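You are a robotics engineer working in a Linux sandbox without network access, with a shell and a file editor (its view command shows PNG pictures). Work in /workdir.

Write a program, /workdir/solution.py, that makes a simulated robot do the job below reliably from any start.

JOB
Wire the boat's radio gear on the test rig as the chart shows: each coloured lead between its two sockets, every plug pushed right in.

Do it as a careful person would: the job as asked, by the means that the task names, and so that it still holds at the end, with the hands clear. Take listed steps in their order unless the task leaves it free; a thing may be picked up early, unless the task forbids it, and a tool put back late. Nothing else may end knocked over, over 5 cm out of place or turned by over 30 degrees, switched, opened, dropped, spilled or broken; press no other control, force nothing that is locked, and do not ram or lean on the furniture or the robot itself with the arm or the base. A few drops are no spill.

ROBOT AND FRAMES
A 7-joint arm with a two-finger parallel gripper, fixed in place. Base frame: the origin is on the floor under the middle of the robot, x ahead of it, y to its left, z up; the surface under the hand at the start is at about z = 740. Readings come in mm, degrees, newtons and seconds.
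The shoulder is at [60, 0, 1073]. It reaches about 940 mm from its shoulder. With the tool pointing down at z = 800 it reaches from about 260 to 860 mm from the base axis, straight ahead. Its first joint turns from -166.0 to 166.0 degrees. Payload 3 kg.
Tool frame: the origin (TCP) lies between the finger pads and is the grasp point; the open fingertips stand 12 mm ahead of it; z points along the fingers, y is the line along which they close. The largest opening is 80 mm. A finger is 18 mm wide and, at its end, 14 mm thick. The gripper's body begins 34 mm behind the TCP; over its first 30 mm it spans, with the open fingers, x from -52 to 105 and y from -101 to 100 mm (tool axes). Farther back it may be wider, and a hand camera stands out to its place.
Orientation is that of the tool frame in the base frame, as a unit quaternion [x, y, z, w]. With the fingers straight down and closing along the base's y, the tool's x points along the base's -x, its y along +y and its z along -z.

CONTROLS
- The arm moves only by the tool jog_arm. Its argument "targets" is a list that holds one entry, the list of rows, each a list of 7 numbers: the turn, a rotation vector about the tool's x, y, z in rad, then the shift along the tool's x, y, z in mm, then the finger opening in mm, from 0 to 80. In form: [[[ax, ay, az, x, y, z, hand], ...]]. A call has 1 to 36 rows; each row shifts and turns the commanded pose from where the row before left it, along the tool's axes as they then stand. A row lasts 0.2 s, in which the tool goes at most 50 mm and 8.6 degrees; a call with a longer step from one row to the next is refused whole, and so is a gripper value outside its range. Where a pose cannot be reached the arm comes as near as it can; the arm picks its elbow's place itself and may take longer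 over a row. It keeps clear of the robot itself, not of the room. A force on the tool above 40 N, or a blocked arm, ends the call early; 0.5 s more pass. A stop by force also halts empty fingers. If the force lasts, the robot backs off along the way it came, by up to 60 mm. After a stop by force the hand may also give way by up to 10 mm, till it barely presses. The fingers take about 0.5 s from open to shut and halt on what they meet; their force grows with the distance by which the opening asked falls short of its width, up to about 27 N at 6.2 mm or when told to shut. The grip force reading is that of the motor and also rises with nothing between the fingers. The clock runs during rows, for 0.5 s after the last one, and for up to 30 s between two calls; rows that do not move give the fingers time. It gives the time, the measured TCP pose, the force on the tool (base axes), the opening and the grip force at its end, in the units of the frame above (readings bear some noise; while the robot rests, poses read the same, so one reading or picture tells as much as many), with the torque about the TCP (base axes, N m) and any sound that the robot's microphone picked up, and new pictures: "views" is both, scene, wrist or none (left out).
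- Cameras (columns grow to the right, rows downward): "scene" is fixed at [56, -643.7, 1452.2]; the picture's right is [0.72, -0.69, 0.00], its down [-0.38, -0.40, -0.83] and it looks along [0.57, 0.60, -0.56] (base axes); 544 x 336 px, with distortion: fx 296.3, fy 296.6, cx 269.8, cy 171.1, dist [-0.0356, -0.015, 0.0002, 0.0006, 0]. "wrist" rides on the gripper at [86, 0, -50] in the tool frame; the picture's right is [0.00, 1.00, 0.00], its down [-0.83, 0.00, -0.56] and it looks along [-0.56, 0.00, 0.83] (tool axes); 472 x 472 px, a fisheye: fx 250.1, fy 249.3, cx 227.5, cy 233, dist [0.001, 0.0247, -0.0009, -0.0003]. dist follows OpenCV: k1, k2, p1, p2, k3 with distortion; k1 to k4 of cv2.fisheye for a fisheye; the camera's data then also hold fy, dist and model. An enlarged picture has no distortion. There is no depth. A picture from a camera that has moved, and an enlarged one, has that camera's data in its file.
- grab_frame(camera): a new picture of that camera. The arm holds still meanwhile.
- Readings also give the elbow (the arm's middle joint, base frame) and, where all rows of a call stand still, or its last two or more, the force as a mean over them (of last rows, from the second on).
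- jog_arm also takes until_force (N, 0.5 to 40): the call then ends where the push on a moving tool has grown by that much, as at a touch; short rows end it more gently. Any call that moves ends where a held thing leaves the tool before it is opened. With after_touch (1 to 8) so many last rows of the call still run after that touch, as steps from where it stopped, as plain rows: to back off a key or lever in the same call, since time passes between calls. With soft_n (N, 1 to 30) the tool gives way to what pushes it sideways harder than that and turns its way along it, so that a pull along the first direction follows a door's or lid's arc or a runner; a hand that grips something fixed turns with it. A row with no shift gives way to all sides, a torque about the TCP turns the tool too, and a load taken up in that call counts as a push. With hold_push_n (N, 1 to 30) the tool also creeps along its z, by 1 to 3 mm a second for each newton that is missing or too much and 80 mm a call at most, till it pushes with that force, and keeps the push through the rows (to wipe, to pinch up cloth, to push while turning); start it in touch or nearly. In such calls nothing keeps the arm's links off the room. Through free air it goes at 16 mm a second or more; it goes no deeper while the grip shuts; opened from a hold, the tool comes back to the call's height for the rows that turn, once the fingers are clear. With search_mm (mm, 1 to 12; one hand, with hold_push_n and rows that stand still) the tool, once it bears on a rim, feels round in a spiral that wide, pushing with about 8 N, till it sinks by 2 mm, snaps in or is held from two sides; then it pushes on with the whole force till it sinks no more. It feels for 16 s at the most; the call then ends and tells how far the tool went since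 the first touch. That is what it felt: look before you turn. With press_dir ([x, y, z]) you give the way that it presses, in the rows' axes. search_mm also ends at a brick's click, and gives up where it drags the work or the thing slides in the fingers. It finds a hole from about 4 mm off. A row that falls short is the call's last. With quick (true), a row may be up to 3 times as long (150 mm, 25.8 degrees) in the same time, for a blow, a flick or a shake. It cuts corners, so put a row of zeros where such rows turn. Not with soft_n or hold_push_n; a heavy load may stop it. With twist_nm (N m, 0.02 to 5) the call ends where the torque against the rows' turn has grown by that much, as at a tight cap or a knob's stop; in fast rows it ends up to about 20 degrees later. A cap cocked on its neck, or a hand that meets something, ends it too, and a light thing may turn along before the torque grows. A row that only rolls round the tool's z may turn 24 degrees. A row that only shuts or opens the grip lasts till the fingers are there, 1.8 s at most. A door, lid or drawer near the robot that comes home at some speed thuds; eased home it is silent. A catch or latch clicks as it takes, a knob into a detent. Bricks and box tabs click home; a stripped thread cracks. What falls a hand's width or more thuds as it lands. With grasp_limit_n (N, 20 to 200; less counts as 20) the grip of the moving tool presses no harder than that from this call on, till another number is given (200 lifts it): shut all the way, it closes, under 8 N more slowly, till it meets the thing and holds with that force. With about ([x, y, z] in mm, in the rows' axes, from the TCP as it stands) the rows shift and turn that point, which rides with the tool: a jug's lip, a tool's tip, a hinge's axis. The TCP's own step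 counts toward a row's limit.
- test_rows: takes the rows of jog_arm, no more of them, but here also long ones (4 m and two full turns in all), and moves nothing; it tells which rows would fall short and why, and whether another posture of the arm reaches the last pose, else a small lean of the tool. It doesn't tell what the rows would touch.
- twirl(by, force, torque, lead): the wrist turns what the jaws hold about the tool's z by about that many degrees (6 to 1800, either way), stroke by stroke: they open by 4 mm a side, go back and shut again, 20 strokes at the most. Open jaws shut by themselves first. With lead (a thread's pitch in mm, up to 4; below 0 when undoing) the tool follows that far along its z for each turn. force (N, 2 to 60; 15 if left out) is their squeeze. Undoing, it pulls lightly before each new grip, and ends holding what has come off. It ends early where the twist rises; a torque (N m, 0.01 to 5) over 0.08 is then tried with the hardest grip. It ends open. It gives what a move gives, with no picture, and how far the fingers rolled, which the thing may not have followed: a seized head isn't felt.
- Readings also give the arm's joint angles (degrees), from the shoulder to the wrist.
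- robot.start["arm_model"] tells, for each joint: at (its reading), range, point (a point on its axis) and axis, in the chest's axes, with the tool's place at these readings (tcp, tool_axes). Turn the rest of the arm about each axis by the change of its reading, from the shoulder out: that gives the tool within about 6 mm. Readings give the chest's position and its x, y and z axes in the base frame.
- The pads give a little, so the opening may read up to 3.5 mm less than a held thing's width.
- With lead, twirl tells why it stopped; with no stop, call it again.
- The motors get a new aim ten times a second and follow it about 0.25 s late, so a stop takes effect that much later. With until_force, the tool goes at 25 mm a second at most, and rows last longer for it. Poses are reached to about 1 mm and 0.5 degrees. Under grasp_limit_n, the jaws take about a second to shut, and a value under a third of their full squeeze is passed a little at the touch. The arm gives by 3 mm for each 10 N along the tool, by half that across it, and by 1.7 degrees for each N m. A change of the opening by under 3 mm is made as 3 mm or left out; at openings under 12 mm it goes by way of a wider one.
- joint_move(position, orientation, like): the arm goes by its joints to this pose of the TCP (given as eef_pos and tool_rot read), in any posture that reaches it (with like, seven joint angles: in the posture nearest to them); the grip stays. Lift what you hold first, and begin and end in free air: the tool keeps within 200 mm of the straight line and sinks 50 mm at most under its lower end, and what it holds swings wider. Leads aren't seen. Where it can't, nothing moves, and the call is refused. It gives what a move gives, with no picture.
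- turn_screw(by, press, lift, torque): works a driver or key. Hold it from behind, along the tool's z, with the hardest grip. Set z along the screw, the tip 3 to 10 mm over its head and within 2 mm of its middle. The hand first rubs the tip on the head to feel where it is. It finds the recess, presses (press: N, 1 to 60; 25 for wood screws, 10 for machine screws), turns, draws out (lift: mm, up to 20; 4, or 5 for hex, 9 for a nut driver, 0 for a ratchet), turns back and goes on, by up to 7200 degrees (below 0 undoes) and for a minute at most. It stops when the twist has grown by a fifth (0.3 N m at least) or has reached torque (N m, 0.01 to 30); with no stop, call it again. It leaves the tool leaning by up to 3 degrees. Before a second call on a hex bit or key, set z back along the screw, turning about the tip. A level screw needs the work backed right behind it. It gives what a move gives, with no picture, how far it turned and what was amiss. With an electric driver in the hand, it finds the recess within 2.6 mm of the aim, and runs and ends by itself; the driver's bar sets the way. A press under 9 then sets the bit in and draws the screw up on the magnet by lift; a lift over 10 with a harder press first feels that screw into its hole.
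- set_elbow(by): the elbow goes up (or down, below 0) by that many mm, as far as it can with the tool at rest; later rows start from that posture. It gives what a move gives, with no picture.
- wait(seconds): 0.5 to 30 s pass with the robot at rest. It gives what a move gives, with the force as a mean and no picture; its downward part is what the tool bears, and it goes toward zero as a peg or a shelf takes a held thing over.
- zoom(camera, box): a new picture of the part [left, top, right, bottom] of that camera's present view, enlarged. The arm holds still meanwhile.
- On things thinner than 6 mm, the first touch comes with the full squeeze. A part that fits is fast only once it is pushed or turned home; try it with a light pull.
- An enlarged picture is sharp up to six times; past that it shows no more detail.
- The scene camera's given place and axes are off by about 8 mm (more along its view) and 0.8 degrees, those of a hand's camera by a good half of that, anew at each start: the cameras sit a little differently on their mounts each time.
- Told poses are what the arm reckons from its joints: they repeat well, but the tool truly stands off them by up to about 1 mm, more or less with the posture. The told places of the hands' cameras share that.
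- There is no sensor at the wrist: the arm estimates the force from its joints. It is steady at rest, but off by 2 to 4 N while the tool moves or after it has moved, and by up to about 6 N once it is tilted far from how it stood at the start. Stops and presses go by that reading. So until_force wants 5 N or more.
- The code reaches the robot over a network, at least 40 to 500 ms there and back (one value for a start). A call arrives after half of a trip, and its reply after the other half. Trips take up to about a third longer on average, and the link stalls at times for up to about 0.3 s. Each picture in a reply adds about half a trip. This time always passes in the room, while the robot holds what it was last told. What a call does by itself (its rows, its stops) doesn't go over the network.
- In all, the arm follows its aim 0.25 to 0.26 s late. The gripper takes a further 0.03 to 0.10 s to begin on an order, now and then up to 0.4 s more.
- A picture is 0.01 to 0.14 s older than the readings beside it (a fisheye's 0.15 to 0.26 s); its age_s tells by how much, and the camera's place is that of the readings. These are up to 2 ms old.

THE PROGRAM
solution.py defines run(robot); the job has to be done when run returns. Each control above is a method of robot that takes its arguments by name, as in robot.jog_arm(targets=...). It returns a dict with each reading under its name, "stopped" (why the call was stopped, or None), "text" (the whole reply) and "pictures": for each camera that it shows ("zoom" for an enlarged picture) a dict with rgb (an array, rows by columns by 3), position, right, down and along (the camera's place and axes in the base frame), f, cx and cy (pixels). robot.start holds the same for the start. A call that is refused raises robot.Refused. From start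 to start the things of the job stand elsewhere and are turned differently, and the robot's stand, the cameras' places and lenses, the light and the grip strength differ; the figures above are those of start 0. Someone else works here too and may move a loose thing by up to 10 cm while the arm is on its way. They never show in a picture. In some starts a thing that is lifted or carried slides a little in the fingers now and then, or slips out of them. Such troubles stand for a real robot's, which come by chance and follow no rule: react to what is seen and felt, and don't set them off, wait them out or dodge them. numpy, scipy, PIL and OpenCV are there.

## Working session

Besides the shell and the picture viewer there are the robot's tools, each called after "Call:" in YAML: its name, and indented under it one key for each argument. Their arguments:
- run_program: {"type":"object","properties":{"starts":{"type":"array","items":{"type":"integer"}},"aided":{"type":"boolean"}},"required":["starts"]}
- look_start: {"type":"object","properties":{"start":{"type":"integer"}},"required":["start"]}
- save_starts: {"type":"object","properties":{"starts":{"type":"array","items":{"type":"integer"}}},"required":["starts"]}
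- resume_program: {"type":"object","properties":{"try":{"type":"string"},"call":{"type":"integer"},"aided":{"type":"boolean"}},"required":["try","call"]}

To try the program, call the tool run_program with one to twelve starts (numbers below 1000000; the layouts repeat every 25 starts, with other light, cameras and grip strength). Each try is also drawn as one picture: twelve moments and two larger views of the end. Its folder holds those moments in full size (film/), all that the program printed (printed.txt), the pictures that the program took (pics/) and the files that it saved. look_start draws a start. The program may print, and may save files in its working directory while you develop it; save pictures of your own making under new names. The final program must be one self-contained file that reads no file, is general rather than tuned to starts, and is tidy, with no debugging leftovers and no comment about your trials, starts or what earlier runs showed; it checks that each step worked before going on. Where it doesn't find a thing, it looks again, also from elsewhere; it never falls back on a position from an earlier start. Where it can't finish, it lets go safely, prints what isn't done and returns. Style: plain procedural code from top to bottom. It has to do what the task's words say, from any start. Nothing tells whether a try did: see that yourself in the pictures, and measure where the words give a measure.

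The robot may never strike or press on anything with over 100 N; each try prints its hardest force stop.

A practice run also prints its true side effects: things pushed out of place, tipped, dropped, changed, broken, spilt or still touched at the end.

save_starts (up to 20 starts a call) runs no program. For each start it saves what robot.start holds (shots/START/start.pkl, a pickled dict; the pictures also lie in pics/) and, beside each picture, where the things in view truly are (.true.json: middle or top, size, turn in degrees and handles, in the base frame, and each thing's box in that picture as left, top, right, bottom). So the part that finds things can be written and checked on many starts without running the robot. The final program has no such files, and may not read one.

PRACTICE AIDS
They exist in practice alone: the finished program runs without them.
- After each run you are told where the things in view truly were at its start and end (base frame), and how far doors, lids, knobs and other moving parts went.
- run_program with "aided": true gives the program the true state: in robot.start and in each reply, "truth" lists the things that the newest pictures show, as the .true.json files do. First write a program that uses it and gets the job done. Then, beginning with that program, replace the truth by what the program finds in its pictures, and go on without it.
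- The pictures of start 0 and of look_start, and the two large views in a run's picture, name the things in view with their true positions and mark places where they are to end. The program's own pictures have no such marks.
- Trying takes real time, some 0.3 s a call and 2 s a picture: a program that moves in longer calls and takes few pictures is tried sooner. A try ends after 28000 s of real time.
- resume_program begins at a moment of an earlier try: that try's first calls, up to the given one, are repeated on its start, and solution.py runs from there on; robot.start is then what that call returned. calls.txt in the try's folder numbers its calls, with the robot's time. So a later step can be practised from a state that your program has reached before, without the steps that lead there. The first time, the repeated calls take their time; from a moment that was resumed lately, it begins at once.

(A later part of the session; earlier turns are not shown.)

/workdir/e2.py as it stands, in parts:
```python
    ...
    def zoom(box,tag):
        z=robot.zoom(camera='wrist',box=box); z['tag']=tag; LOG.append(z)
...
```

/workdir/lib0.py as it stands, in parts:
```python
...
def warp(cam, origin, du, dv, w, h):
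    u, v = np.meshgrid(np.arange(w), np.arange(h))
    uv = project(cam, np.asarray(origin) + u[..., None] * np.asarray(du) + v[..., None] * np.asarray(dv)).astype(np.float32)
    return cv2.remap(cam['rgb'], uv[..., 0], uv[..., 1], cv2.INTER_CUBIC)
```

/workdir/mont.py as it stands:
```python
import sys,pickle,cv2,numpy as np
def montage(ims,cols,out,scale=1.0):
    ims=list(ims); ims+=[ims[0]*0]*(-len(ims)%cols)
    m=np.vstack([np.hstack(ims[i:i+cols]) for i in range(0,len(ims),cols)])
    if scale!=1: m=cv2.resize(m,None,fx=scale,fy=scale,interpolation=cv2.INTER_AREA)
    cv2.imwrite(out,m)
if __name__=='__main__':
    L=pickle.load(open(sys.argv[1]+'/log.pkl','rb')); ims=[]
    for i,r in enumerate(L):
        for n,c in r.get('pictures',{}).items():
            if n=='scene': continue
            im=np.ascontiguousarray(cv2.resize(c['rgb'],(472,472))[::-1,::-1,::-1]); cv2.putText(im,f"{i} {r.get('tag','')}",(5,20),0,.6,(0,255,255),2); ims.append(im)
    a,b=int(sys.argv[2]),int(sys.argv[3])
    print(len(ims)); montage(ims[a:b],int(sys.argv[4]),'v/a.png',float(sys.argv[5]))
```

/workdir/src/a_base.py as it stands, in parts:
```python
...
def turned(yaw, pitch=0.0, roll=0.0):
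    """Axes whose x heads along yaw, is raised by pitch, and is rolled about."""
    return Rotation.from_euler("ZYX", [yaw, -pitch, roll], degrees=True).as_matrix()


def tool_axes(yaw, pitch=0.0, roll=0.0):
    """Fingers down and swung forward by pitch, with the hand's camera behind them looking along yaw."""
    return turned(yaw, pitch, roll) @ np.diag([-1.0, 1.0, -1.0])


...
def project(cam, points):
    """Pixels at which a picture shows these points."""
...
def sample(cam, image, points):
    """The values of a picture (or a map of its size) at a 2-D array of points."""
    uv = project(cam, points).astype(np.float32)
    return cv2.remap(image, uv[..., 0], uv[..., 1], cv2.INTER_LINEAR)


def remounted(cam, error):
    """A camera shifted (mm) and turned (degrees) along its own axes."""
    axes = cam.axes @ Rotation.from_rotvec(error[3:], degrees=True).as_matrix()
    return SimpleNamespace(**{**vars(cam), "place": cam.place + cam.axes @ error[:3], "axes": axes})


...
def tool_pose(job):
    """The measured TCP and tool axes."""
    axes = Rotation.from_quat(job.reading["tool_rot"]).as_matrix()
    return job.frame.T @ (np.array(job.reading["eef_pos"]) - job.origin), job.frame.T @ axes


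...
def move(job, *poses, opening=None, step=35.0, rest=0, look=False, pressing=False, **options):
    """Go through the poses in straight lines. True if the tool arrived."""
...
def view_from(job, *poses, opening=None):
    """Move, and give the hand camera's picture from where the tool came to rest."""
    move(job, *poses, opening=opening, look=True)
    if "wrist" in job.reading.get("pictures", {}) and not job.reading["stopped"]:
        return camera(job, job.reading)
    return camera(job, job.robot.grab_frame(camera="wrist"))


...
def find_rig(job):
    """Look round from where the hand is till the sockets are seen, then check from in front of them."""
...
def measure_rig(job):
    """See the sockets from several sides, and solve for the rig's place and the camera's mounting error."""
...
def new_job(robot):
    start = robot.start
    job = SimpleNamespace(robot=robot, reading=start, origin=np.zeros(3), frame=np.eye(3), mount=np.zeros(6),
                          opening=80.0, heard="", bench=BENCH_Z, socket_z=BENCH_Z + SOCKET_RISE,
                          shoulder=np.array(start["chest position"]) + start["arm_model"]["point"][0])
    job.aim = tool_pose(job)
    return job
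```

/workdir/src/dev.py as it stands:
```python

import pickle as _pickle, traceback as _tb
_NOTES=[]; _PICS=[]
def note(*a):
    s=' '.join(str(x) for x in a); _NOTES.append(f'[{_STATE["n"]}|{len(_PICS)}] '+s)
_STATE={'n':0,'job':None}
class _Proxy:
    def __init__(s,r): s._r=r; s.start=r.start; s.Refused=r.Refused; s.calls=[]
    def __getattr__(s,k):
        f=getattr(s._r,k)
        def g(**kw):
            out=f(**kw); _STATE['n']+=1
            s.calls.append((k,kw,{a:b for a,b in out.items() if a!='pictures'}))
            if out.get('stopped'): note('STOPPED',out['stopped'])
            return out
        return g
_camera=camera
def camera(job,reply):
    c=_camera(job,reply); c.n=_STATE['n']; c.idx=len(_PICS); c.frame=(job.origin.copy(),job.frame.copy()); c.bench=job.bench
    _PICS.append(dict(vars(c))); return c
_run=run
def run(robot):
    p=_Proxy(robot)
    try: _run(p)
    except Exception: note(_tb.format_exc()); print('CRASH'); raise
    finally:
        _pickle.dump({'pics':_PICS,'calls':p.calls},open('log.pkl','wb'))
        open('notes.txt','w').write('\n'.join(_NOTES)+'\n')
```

```bash
cd /workdir; for d in runs/00[6-9]* runs/01*; do echo $d $(cat $d/notes.txt); done
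```

```text
runs/006_start1 [10|10] rig [742. 219. 0.] -0.01 763.0 mount [-2.97 -2.57 7.74 -0.09 -0.01 0.39] 49 0.22
runs/006_start14 [11|11] rig [742.1 366.9 0. ] 0.04 762.8 mount [ 0.42 -2.18 2.8 0.32 0.17 -0.5 ] 47 0.14
runs/006_start19 [10|10] rig [ 820.9 -300.3 0. ] -44.89 763.0 mount [ 0.67 3.59 -5.73 0.02 0.01 -0.18] 41 0.2
runs/006_start2 [10|10] rig [478.5 643.9 0. ] 44.97 762.9 mount [2.54 4.82 4.9 0.21 0.04 0.27] 38 0.37
runs/006_start23 [10|10] rig [372. 751. 0.] 45.0 763.7 mount [ 2.14 -3.56 -3.36 0.23 0.35 -0.34] 50 0.22
runs/006_start7 [10|10] rig [742.8 318.7 0. ] 0.09 762.4 mount [ 2.51 -1.97 0.05 -0.17 0.32 -0.21] 46 0.19
runs/006_start8 [13|13] rig [743.9 317. 0. ] -0.06 763.4 mount [ 1.36 0.73 -0.89 0.28 -0. 0.23] 44 0.21
runs/006_start9 [12|12] rig [335.2 783.5 0. ] 45.03 762.7 mount [ 0.7 -2.36 5.81 -0.28 0.7 -0.06] 47 0.25
runs/01*cat: 'runs/01*/notes.txt': No such file or directory
```

```bash
cd /workdir; cat > dv.py <<'EOF'
import pickle,glob,sys,numpy as np,cv2
from types import SimpleNamespace
from mont import montage
def load(d):
    L=pickle.load(open(d+'/log.pkl','rb'))
    return [SimpleNamespace(**p) for p in L['pics']],L['calls']
def flip(rgb,txt='',size=472):
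    im=np.ascontiguousarray(cv2.resize(rgb,(size,size))[::-1,::-1,::-1]); cv2.putText(im,txt,(5,20),0,.6,(0,255,255),2); return im
EOF
cat > t5.py <<'EOF'
from dv import *
ims=[]
for s in (8,1):
    P,C=load(f'runs/006_start{s}')
    ims+=[flip(p.rgb,str(s)) for p in P[-4:]]
ch=[]
for s in (2,9,19,23):
    ch.append(cv2.imread(glob.glob(f'runs/006_start{s}/pics/*zoom.png')[0])[::-1,::-1])
montage(ims+ch,4,'v/a.png',0.9)
EOF
python3 t5.py
```

```text
(no output)
```

View /workdir/v/a.png

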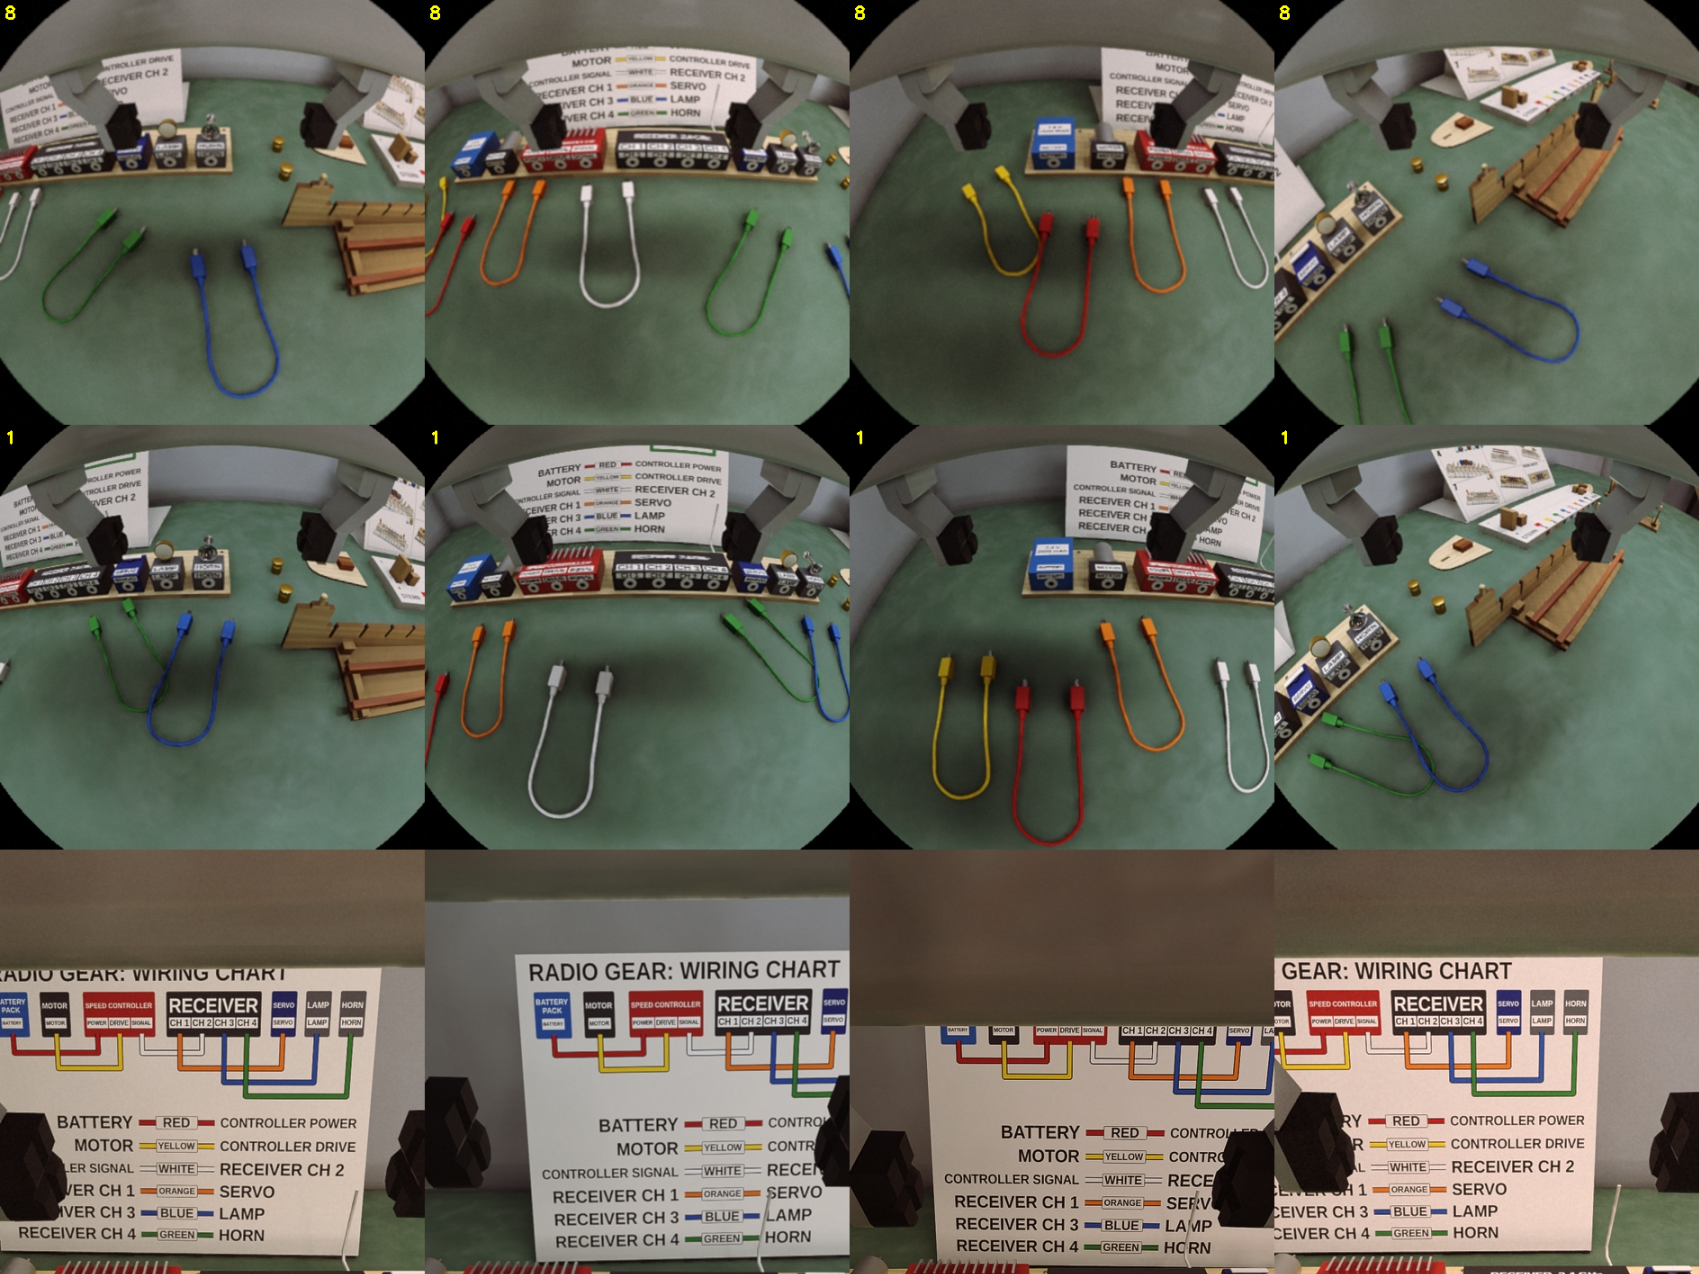

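```bash
cd /workdir; cat > t6.py <<'EOF'
from dv import *
exec(open('src/a_base.py').read())
def plane(cam,o,du,dv,w,h):
    u,v=np.meshgrid(np.arange(w),np.arange(h))
    return np.ascontiguousarray(sample(cam,cam.rgb,np.array(o)+u[...,None]*np.array(du)+v[...,None]*np.array(dv))[...,::-1])
P,C=load('runs/006_start8')
ims=[]
for c in (P[-4],P[-1]):
    im=plane(c,[-86,-560,860],[0,-.5,0],[0,0,-.5],600,260)
    for y in range(-560,-860,-20): cv2.line(im,(int((-560-y)*2),0),(int((-560-y)*2),260),(255,255,0) if y%100==0 else (90,90,0)); 
    for z in range(740,860,20): cv2.line(im,(0,(860-z)*2),(600,(860-z)*2),(90,90,0)); cv2.putText(im,str(z),(0,(860-z)*2),0,.4,(255,255,0))
    ims.append(im)
top=np.hstack(ims)
ims=[]
for c in (P[-4],P[-1]):
    im=plane(c,[60,-560,750],[0,-.5,0],[-.5,0,0],600,600)
    for y in range(-600,-860,-50): cv2.line(im,(int((-560-y)*2),0),(int((-560-y)*2),600),(90,90,0));cv2.putText(im,str(y),(int((-560-y)*2),10),0,.4,(255,255,0))
    for x in range(-200,60,50): cv2.line(im,(0,(60-x)*2),(600,(60-x)*2),(90,90,0)); cv2.putText(im,str(x),(0,(60-x)*2),0,.4,(255,255,0))
    ims.append(im)
cv2.imwrite('v/a.png',np.vstack([top,np.hstack(ims)]))
# plane sweep of the rig using calibration views
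import re
m=np.array([1.36,0.73,-0.89,0.28,0,0.23])
cams=[]
for c in P[-12:-4]:
    c=remounted(c,m); o,F=c.frame; o2,F2=P[-1].frame
    c.place=F2.T@(F@c.place+o-o2); c.axes=F2.T@F@c.axes; cams.append(c)
cams+=P[-4:]
rows=[]
for x,ci in ((0,9),(30,9),(30,8),(60,9),(60,8),(30,10)):
    im=plane(cams[ci],[x,60,880],[0,-.5,0],[0,0,-.5],1320,240)[:]
    for z in range(780,880,20): cv2.line(im,(0,(880-z)*2),(1320,(880-z)*2),(120,120,0)); cv2.putText(im,f'{z} x{x}',(0,(880-z)*2),0,.4,(255,0,0))
    rows.append(im)
montage([flip(c.rgb) for c in cams[:8]],4,'v/b.png',.9)
EOF
python3 t6.py
```

```text
(no output)
```

View /workdir/v/a.png

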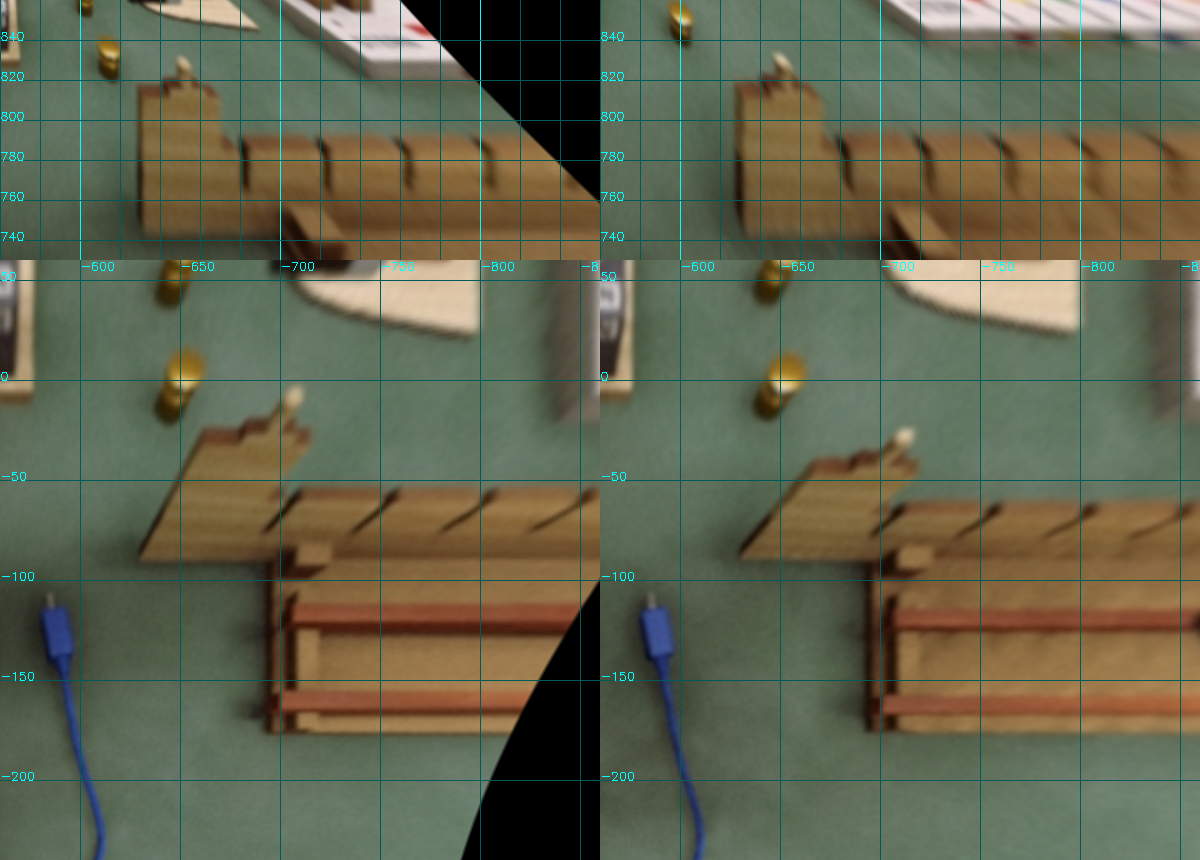

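```bash
cd /workdir; cat > e4.py <<'EOF'

def run(robot):
    job=new_job(robot)
    sc=robot.start['pictures']['scene']
    P=np.array([470,-130,1130.])
    d=P+[0,0,50]-sc['position']; d/=np.linalg.norm(d)
    yaw=np.degrees(np.arctan2(d[1],d[0])); el=np.degrees(np.arcsin(-d[2]))
    out=[]
    for R,op in ((tool_axes(yaw,el),24),(turned(yaw,el*0)@turned(0,-el)@tool_axes(0),24),(turned(yaw)@turned(0,-el)@tool_axes(-90),24)):
        ok=move(job,(P,R),opening=op,rest=2)
        v=np.array([sc['right'],sc['down'],sc['along']])@(P-70*R[:,2]-sc['position'])
        u=v[:2]/v[2]*sc['f']+[sc['cx'],sc['cy']]
        z=robot.zoom(camera='scene',box=[int(u[0]-75),int(u[1]-60),int(u[0]+75),int(u[1]+60)])
        out.append((tool_pose(job),z['pictures']['zoom'])); print(ok)
    _pickle.dump(out,open('hand.pkl','wb'))
    move(job,(np.array([500,100,1000.]),tool_axes(0,15)),opening=80)
    job.reading=robot.jog_arm(targets=[[[0]*6+[80]]*2],views='wrist')
    find_rig(job); measure_rig(job)
    for y in (-60,-180,-330,-480):
        view_from(job,(np.array([-70,y,830.]),tool_axes(0,28)))
        view_from(job,(np.array([10,y,930.]),tool_axes(0,-5)))
EOF
cat src/a_base.py e4.py src/dev.py > solution.py
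```

```text
(no output)
```

Call:
run_program:
  starts: [0]

```text
start 0: the program ran to its end; ended at 52 s after 25 calls; force stops 0; side effects: none; picture: runs/007_start0/film.png
truly, at the start (base frame, mm): red lead middle [519.0, 374.0, 743.0]; red plug middle [590.0, 424.0, 747.0], turned -72.0 degrees; red plug middle [606.0, 374.0, 746.0], turned -72.0 degrees; yellow lead middle [591.0, 435.0, 743.0]; yellow plug middle [676.0, 459.0, 746.0], turned -92.0 degrees; yellow plug middle [674.0, 407.0, 746.0], turned -92.0 degrees; white lead middle [591.0, 78.0, 743.0]; white plug middle [659.0, 133.0, 746.0], turned -68.0 degrees; white plug middle [679.0, 85.0, 746.0], turned -68.0 degrees; orange lead middle [617.0, 207.0, 743.0]; orange plug middle [701.0, 232.0, 746.0], turned -91.0 degrees; orange plug middle [700.0, 180.0, 746.0], turned -91.0 degrees; blue lead middle [553.0, -159.0, 743.0]; blue plug middle [629.0, -117.0, 746.0], turned -78.0 degrees; blue plug middle [640.0, -168.0, 746.0], turned -78.0 degrees; green lead middle [546.0, -2.0, 743.0]
truly, at the end (base frame, mm): yellow lead middle [591.0, 435.0, 743.0]; yellow plug middle [676.0, 459.0, 746.0], turned -92.0 degrees; yellow plug middle [674.0, 407.0, 746.0], turned -92.0 degrees; white lead middle [591.0, 78.0, 743.0]; white plug middle [659.0, 133.0, 746.0], turned -68.0 degrees; white plug middle [679.0, 85.0, 746.0], turned -68.0 degrees; orange lead middle [617.0, 207.0, 743.0]; orange plug middle [701.0, 232.0, 746.0], turned -91.0 degrees; orange plug middle [700.0, 180.0, 746.0], turned -91.0 degrees; blue lead middle [553.0, -159.0, 743.0]; blue plug middle [629.0, -117.0, 746.0], turned -78.0 degrees; blue plug middle [640.0, -168.0, 746.0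], turned -78.0 degrees; green lead middle [546.0, -2.0, 743.0]; green plug middle [629.0, 27.0, 746.0], turned -88.0 degrees; green plug middle [631.0, -25.0, 746.0], turned -88.0 degrees; mooring post middle [737.0, -230.0, 751.0], turned -180.0 degrees
True
True
True
```

```bash
cd /workdir; cat > t7.py <<'EOF'
from dv import *
from lib0 import warp
H=pickle.load(open('runs/007_start0/hand.pkl','rb'))
ims=[]
for i,ax in ((1,1),(2,0)):
    (p,R),c=H[i]
    im=np.ascontiguousarray(warp(c,p-140*R[:,ax]-170*R[:,2],R[:,ax]/3,R[:,2]/3,840,630)[...,::-1])
    for a in range(-140,140,20): cv2.line(im,((a+140)*3,0),((a+140)*3,630),(120,120,0)); cv2.putText(im,str(a),((a+140)*3,10),0,.4,(0,255,255))
    for a in range(-160,40,20): cv2.line(im,(0,(a+170)*3),(840,(a+170)*3),(120,120,0)); cv2.putText(im,str(a),(0,(a+170)*3),0,.4,(0,255,255))
    ims.append(im)
cv2.imwrite('v/a.png',np.hstack(ims))
P,C=load('runs/007_start0')
montage([flip(p.rgb) for p in P[-8:][::2]+P[-8:][1::2]],4,'v/b.png',.9)
EOF
python3 t7.py; cat runs/007_start0/notes.txt
```

```text
[17|10] rig [743.5 418.9   0. ] -0.03 763.0 mount [ 2.04 -2.93  4.3   0.02  0.15 -0.2 ] 48 0.15
```

View /workdir/v/a.png

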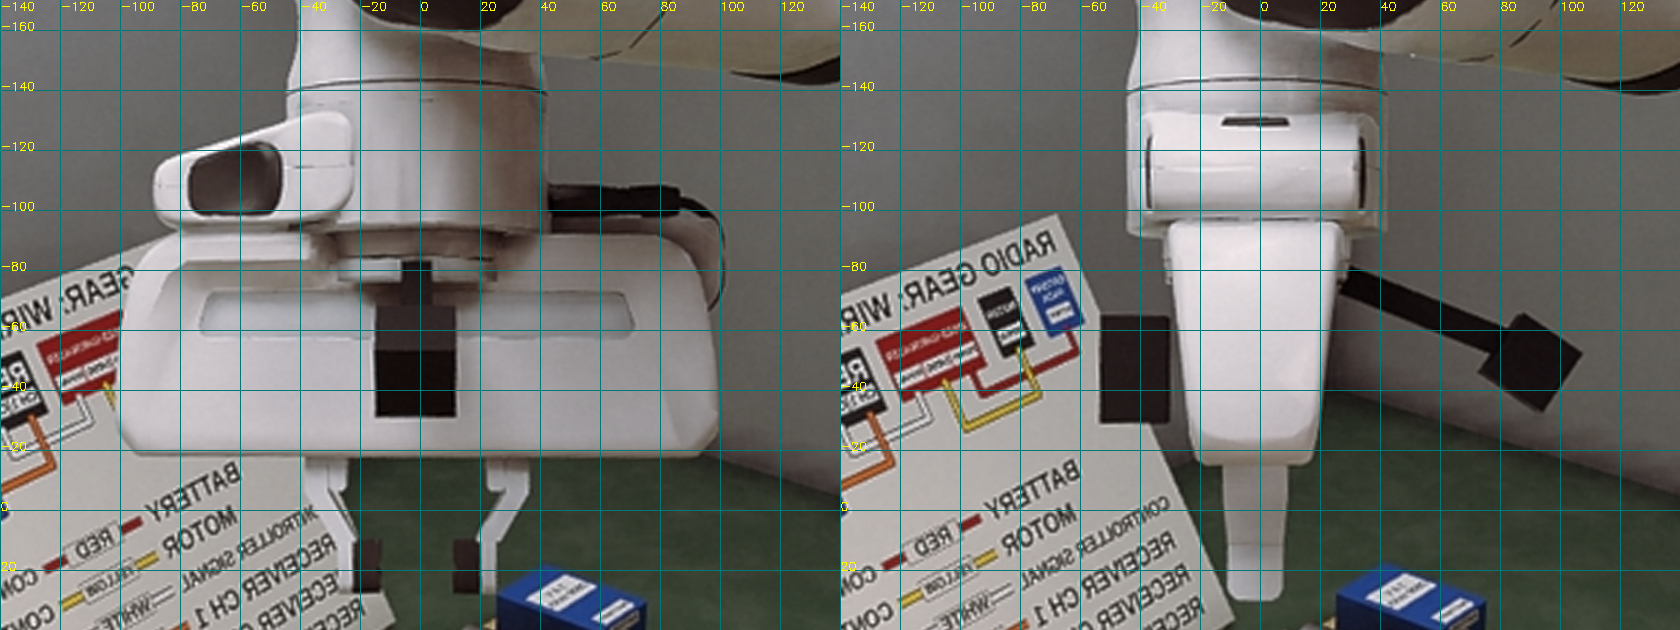

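View /workdir/v/b.png

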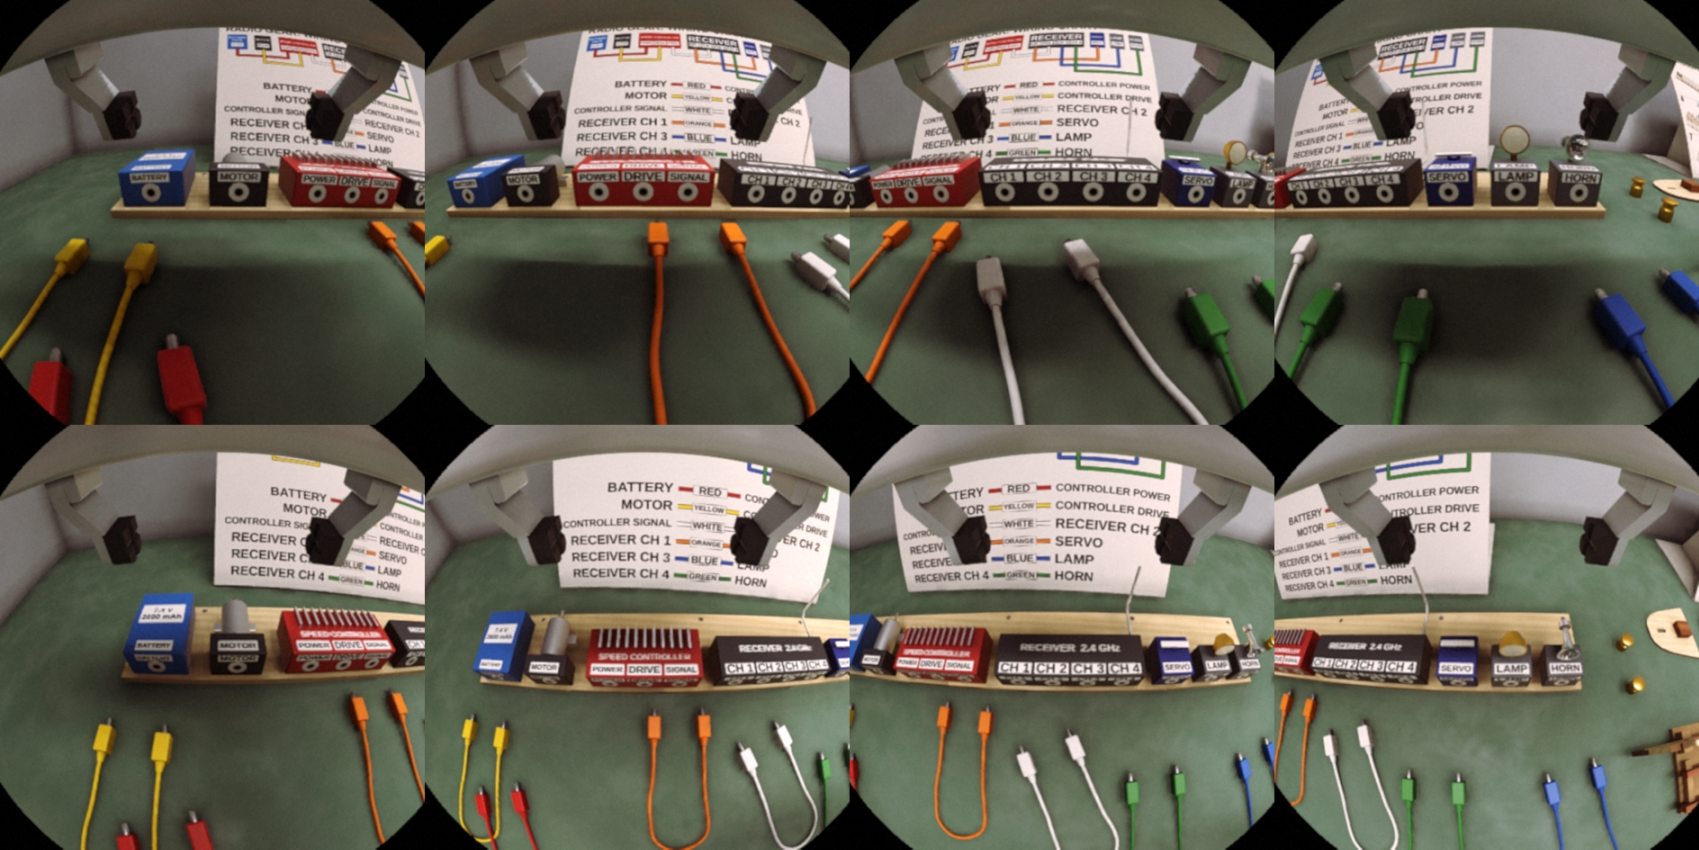

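```bash
cd /workdir; cat > t8.py <<'EOF'
from dv import *
import json,re
exec(open('src/a_base.py').read())
COL={'red':(0,0,255),'yellow':(0,255,255),'white':(255,255,255),'orange':(0,140,255),'blue':(255,80,0),'green':(0,255,0),'table':(90,130,90),'wood':(200,0,200)}
S={k:[] for k in COL}
def feat(rgb):
    l=np.log(rgb.astype(np.float32)+6); return np.stack([l[...,0]-l[...,1],l[...,2]-l[...,1],l.max(-1)],-1)
green={1:[(691,-182),(720,-225)],8:[(665,-103),(636,-146)],14:[(658,14),(685,-31)],19:[(491,-437)],0:[(629,27),(631,-25)]}
for s,d in [(s,f'runs/006_start{s}') for s in (1,2,7,8,9,14,19,23)]+[(0,'runs/007_start0')]:
    P,C=load(d)
    T={(t['name'].split()[0],tuple(t['centre'])) for c in ('scene','wrist') for t in json.load(open(f'shots/{s}/pics/000_{c}.true.json'))['things'] if 'plug' in t['name']}
    T|={('green',(x,y,746)) for x,y in green.get(s,[])}
    for c in P[-12:]:
        o,F=c.frame; f=feat(cv2.GaussianBlur(c.rgb,(0,0),.7))
        ref=np.median(f[60:220,120:350].reshape(-1,3),0)
        if c is P[-3]: print(s,ref.round(2))
        S['table']+=list((f[30:220:12,120:350:12]-ref).reshape(-1,3))
        for n,p in list(T)+[('wood',F@np.array([-88,-650,z])+o) for z in (760,780,800)]:
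            q=F.T@(np.array(p)-o)
            if np.linalg.norm(q-c.place)>260 or c.place[2]<900 and abs(c.place[1]-q[1])>100: continue
            u=project(c,q+np.random.uniform(-3,3,(8,3)))
            for x,y in u:
                if 10<y<300 and 20<x<450: S[n].append(f[int(y+.5),int(x+.5)]-ref)
im=np.zeros((800,1500,3),np.uint8)
for k in ['table']+[k for k in COL if k!='table']:
    for a,b,l in S[k]:
        cv2.circle(im,(int(250+a*300),int(330-b*300)),1,COL[k]); cv2.circle(im,(int(1100+a*300),int(400-l*300)),1,COL[k])
    print(k,len(S[k]),np.percentile(S[k],[5,50,95],axis=0).round(2).T.tolist())
cv2.imwrite('v/a.png',im)
EOF
python3 t8.py
```

```text
1 [-0.17 -0.19  4.44]
2 [-0.1  -0.31  4.61]
7 [-0.15 -0.22  4.57]
8 [-0.12 -0.23  4.5 ]
9 [-0.17 -0.23  4.53]
14 [-0.15 -0.23  4.54]
19 [-0.07 -0.33  4.32]
23 [-0.07 -0.28  4.7 ]
0 [-0.06 -0.22  4.67]
table 34560 [[-0.09, -0.0, 0.16], [-0.06, 0.0, 0.1], [-0.54, 0.03, 0.43]]
red 325 [[1.23, 1.62, 1.76], [0.05, 0.15, 0.22], [0.0, 0.56, 0.88]]
yellow 48 [[0.23, 0.32, 0.51], [-1.56, -1.36, -1.15], [0.17, 0.6, 1.1]]
white 560 [[0.08, 0.16, 0.24], [0.05, 0.2, 0.26], [-0.41, 0.64, 1.0]]
orange 522 [[0.6, 0.77, 1.12], [-1.17, -0.87, -0.33], [-0.12, 0.8, 1.21]]
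blue 384 [[-0.4, -0.18, -0.08], [0.61, 0.79, 0.96], [-0.99, 0.33, 0.84]]
green 364 [[-0.57, -0.45, -0.26], [-0.65, -0.52, -0.27], [-1.19, 0.1, 0.58]]
wood 320 [[0.3, 0.32, 0.38], [-0.34, -0.26, -0.18], [0.12, 0.29, 0.46]]
```

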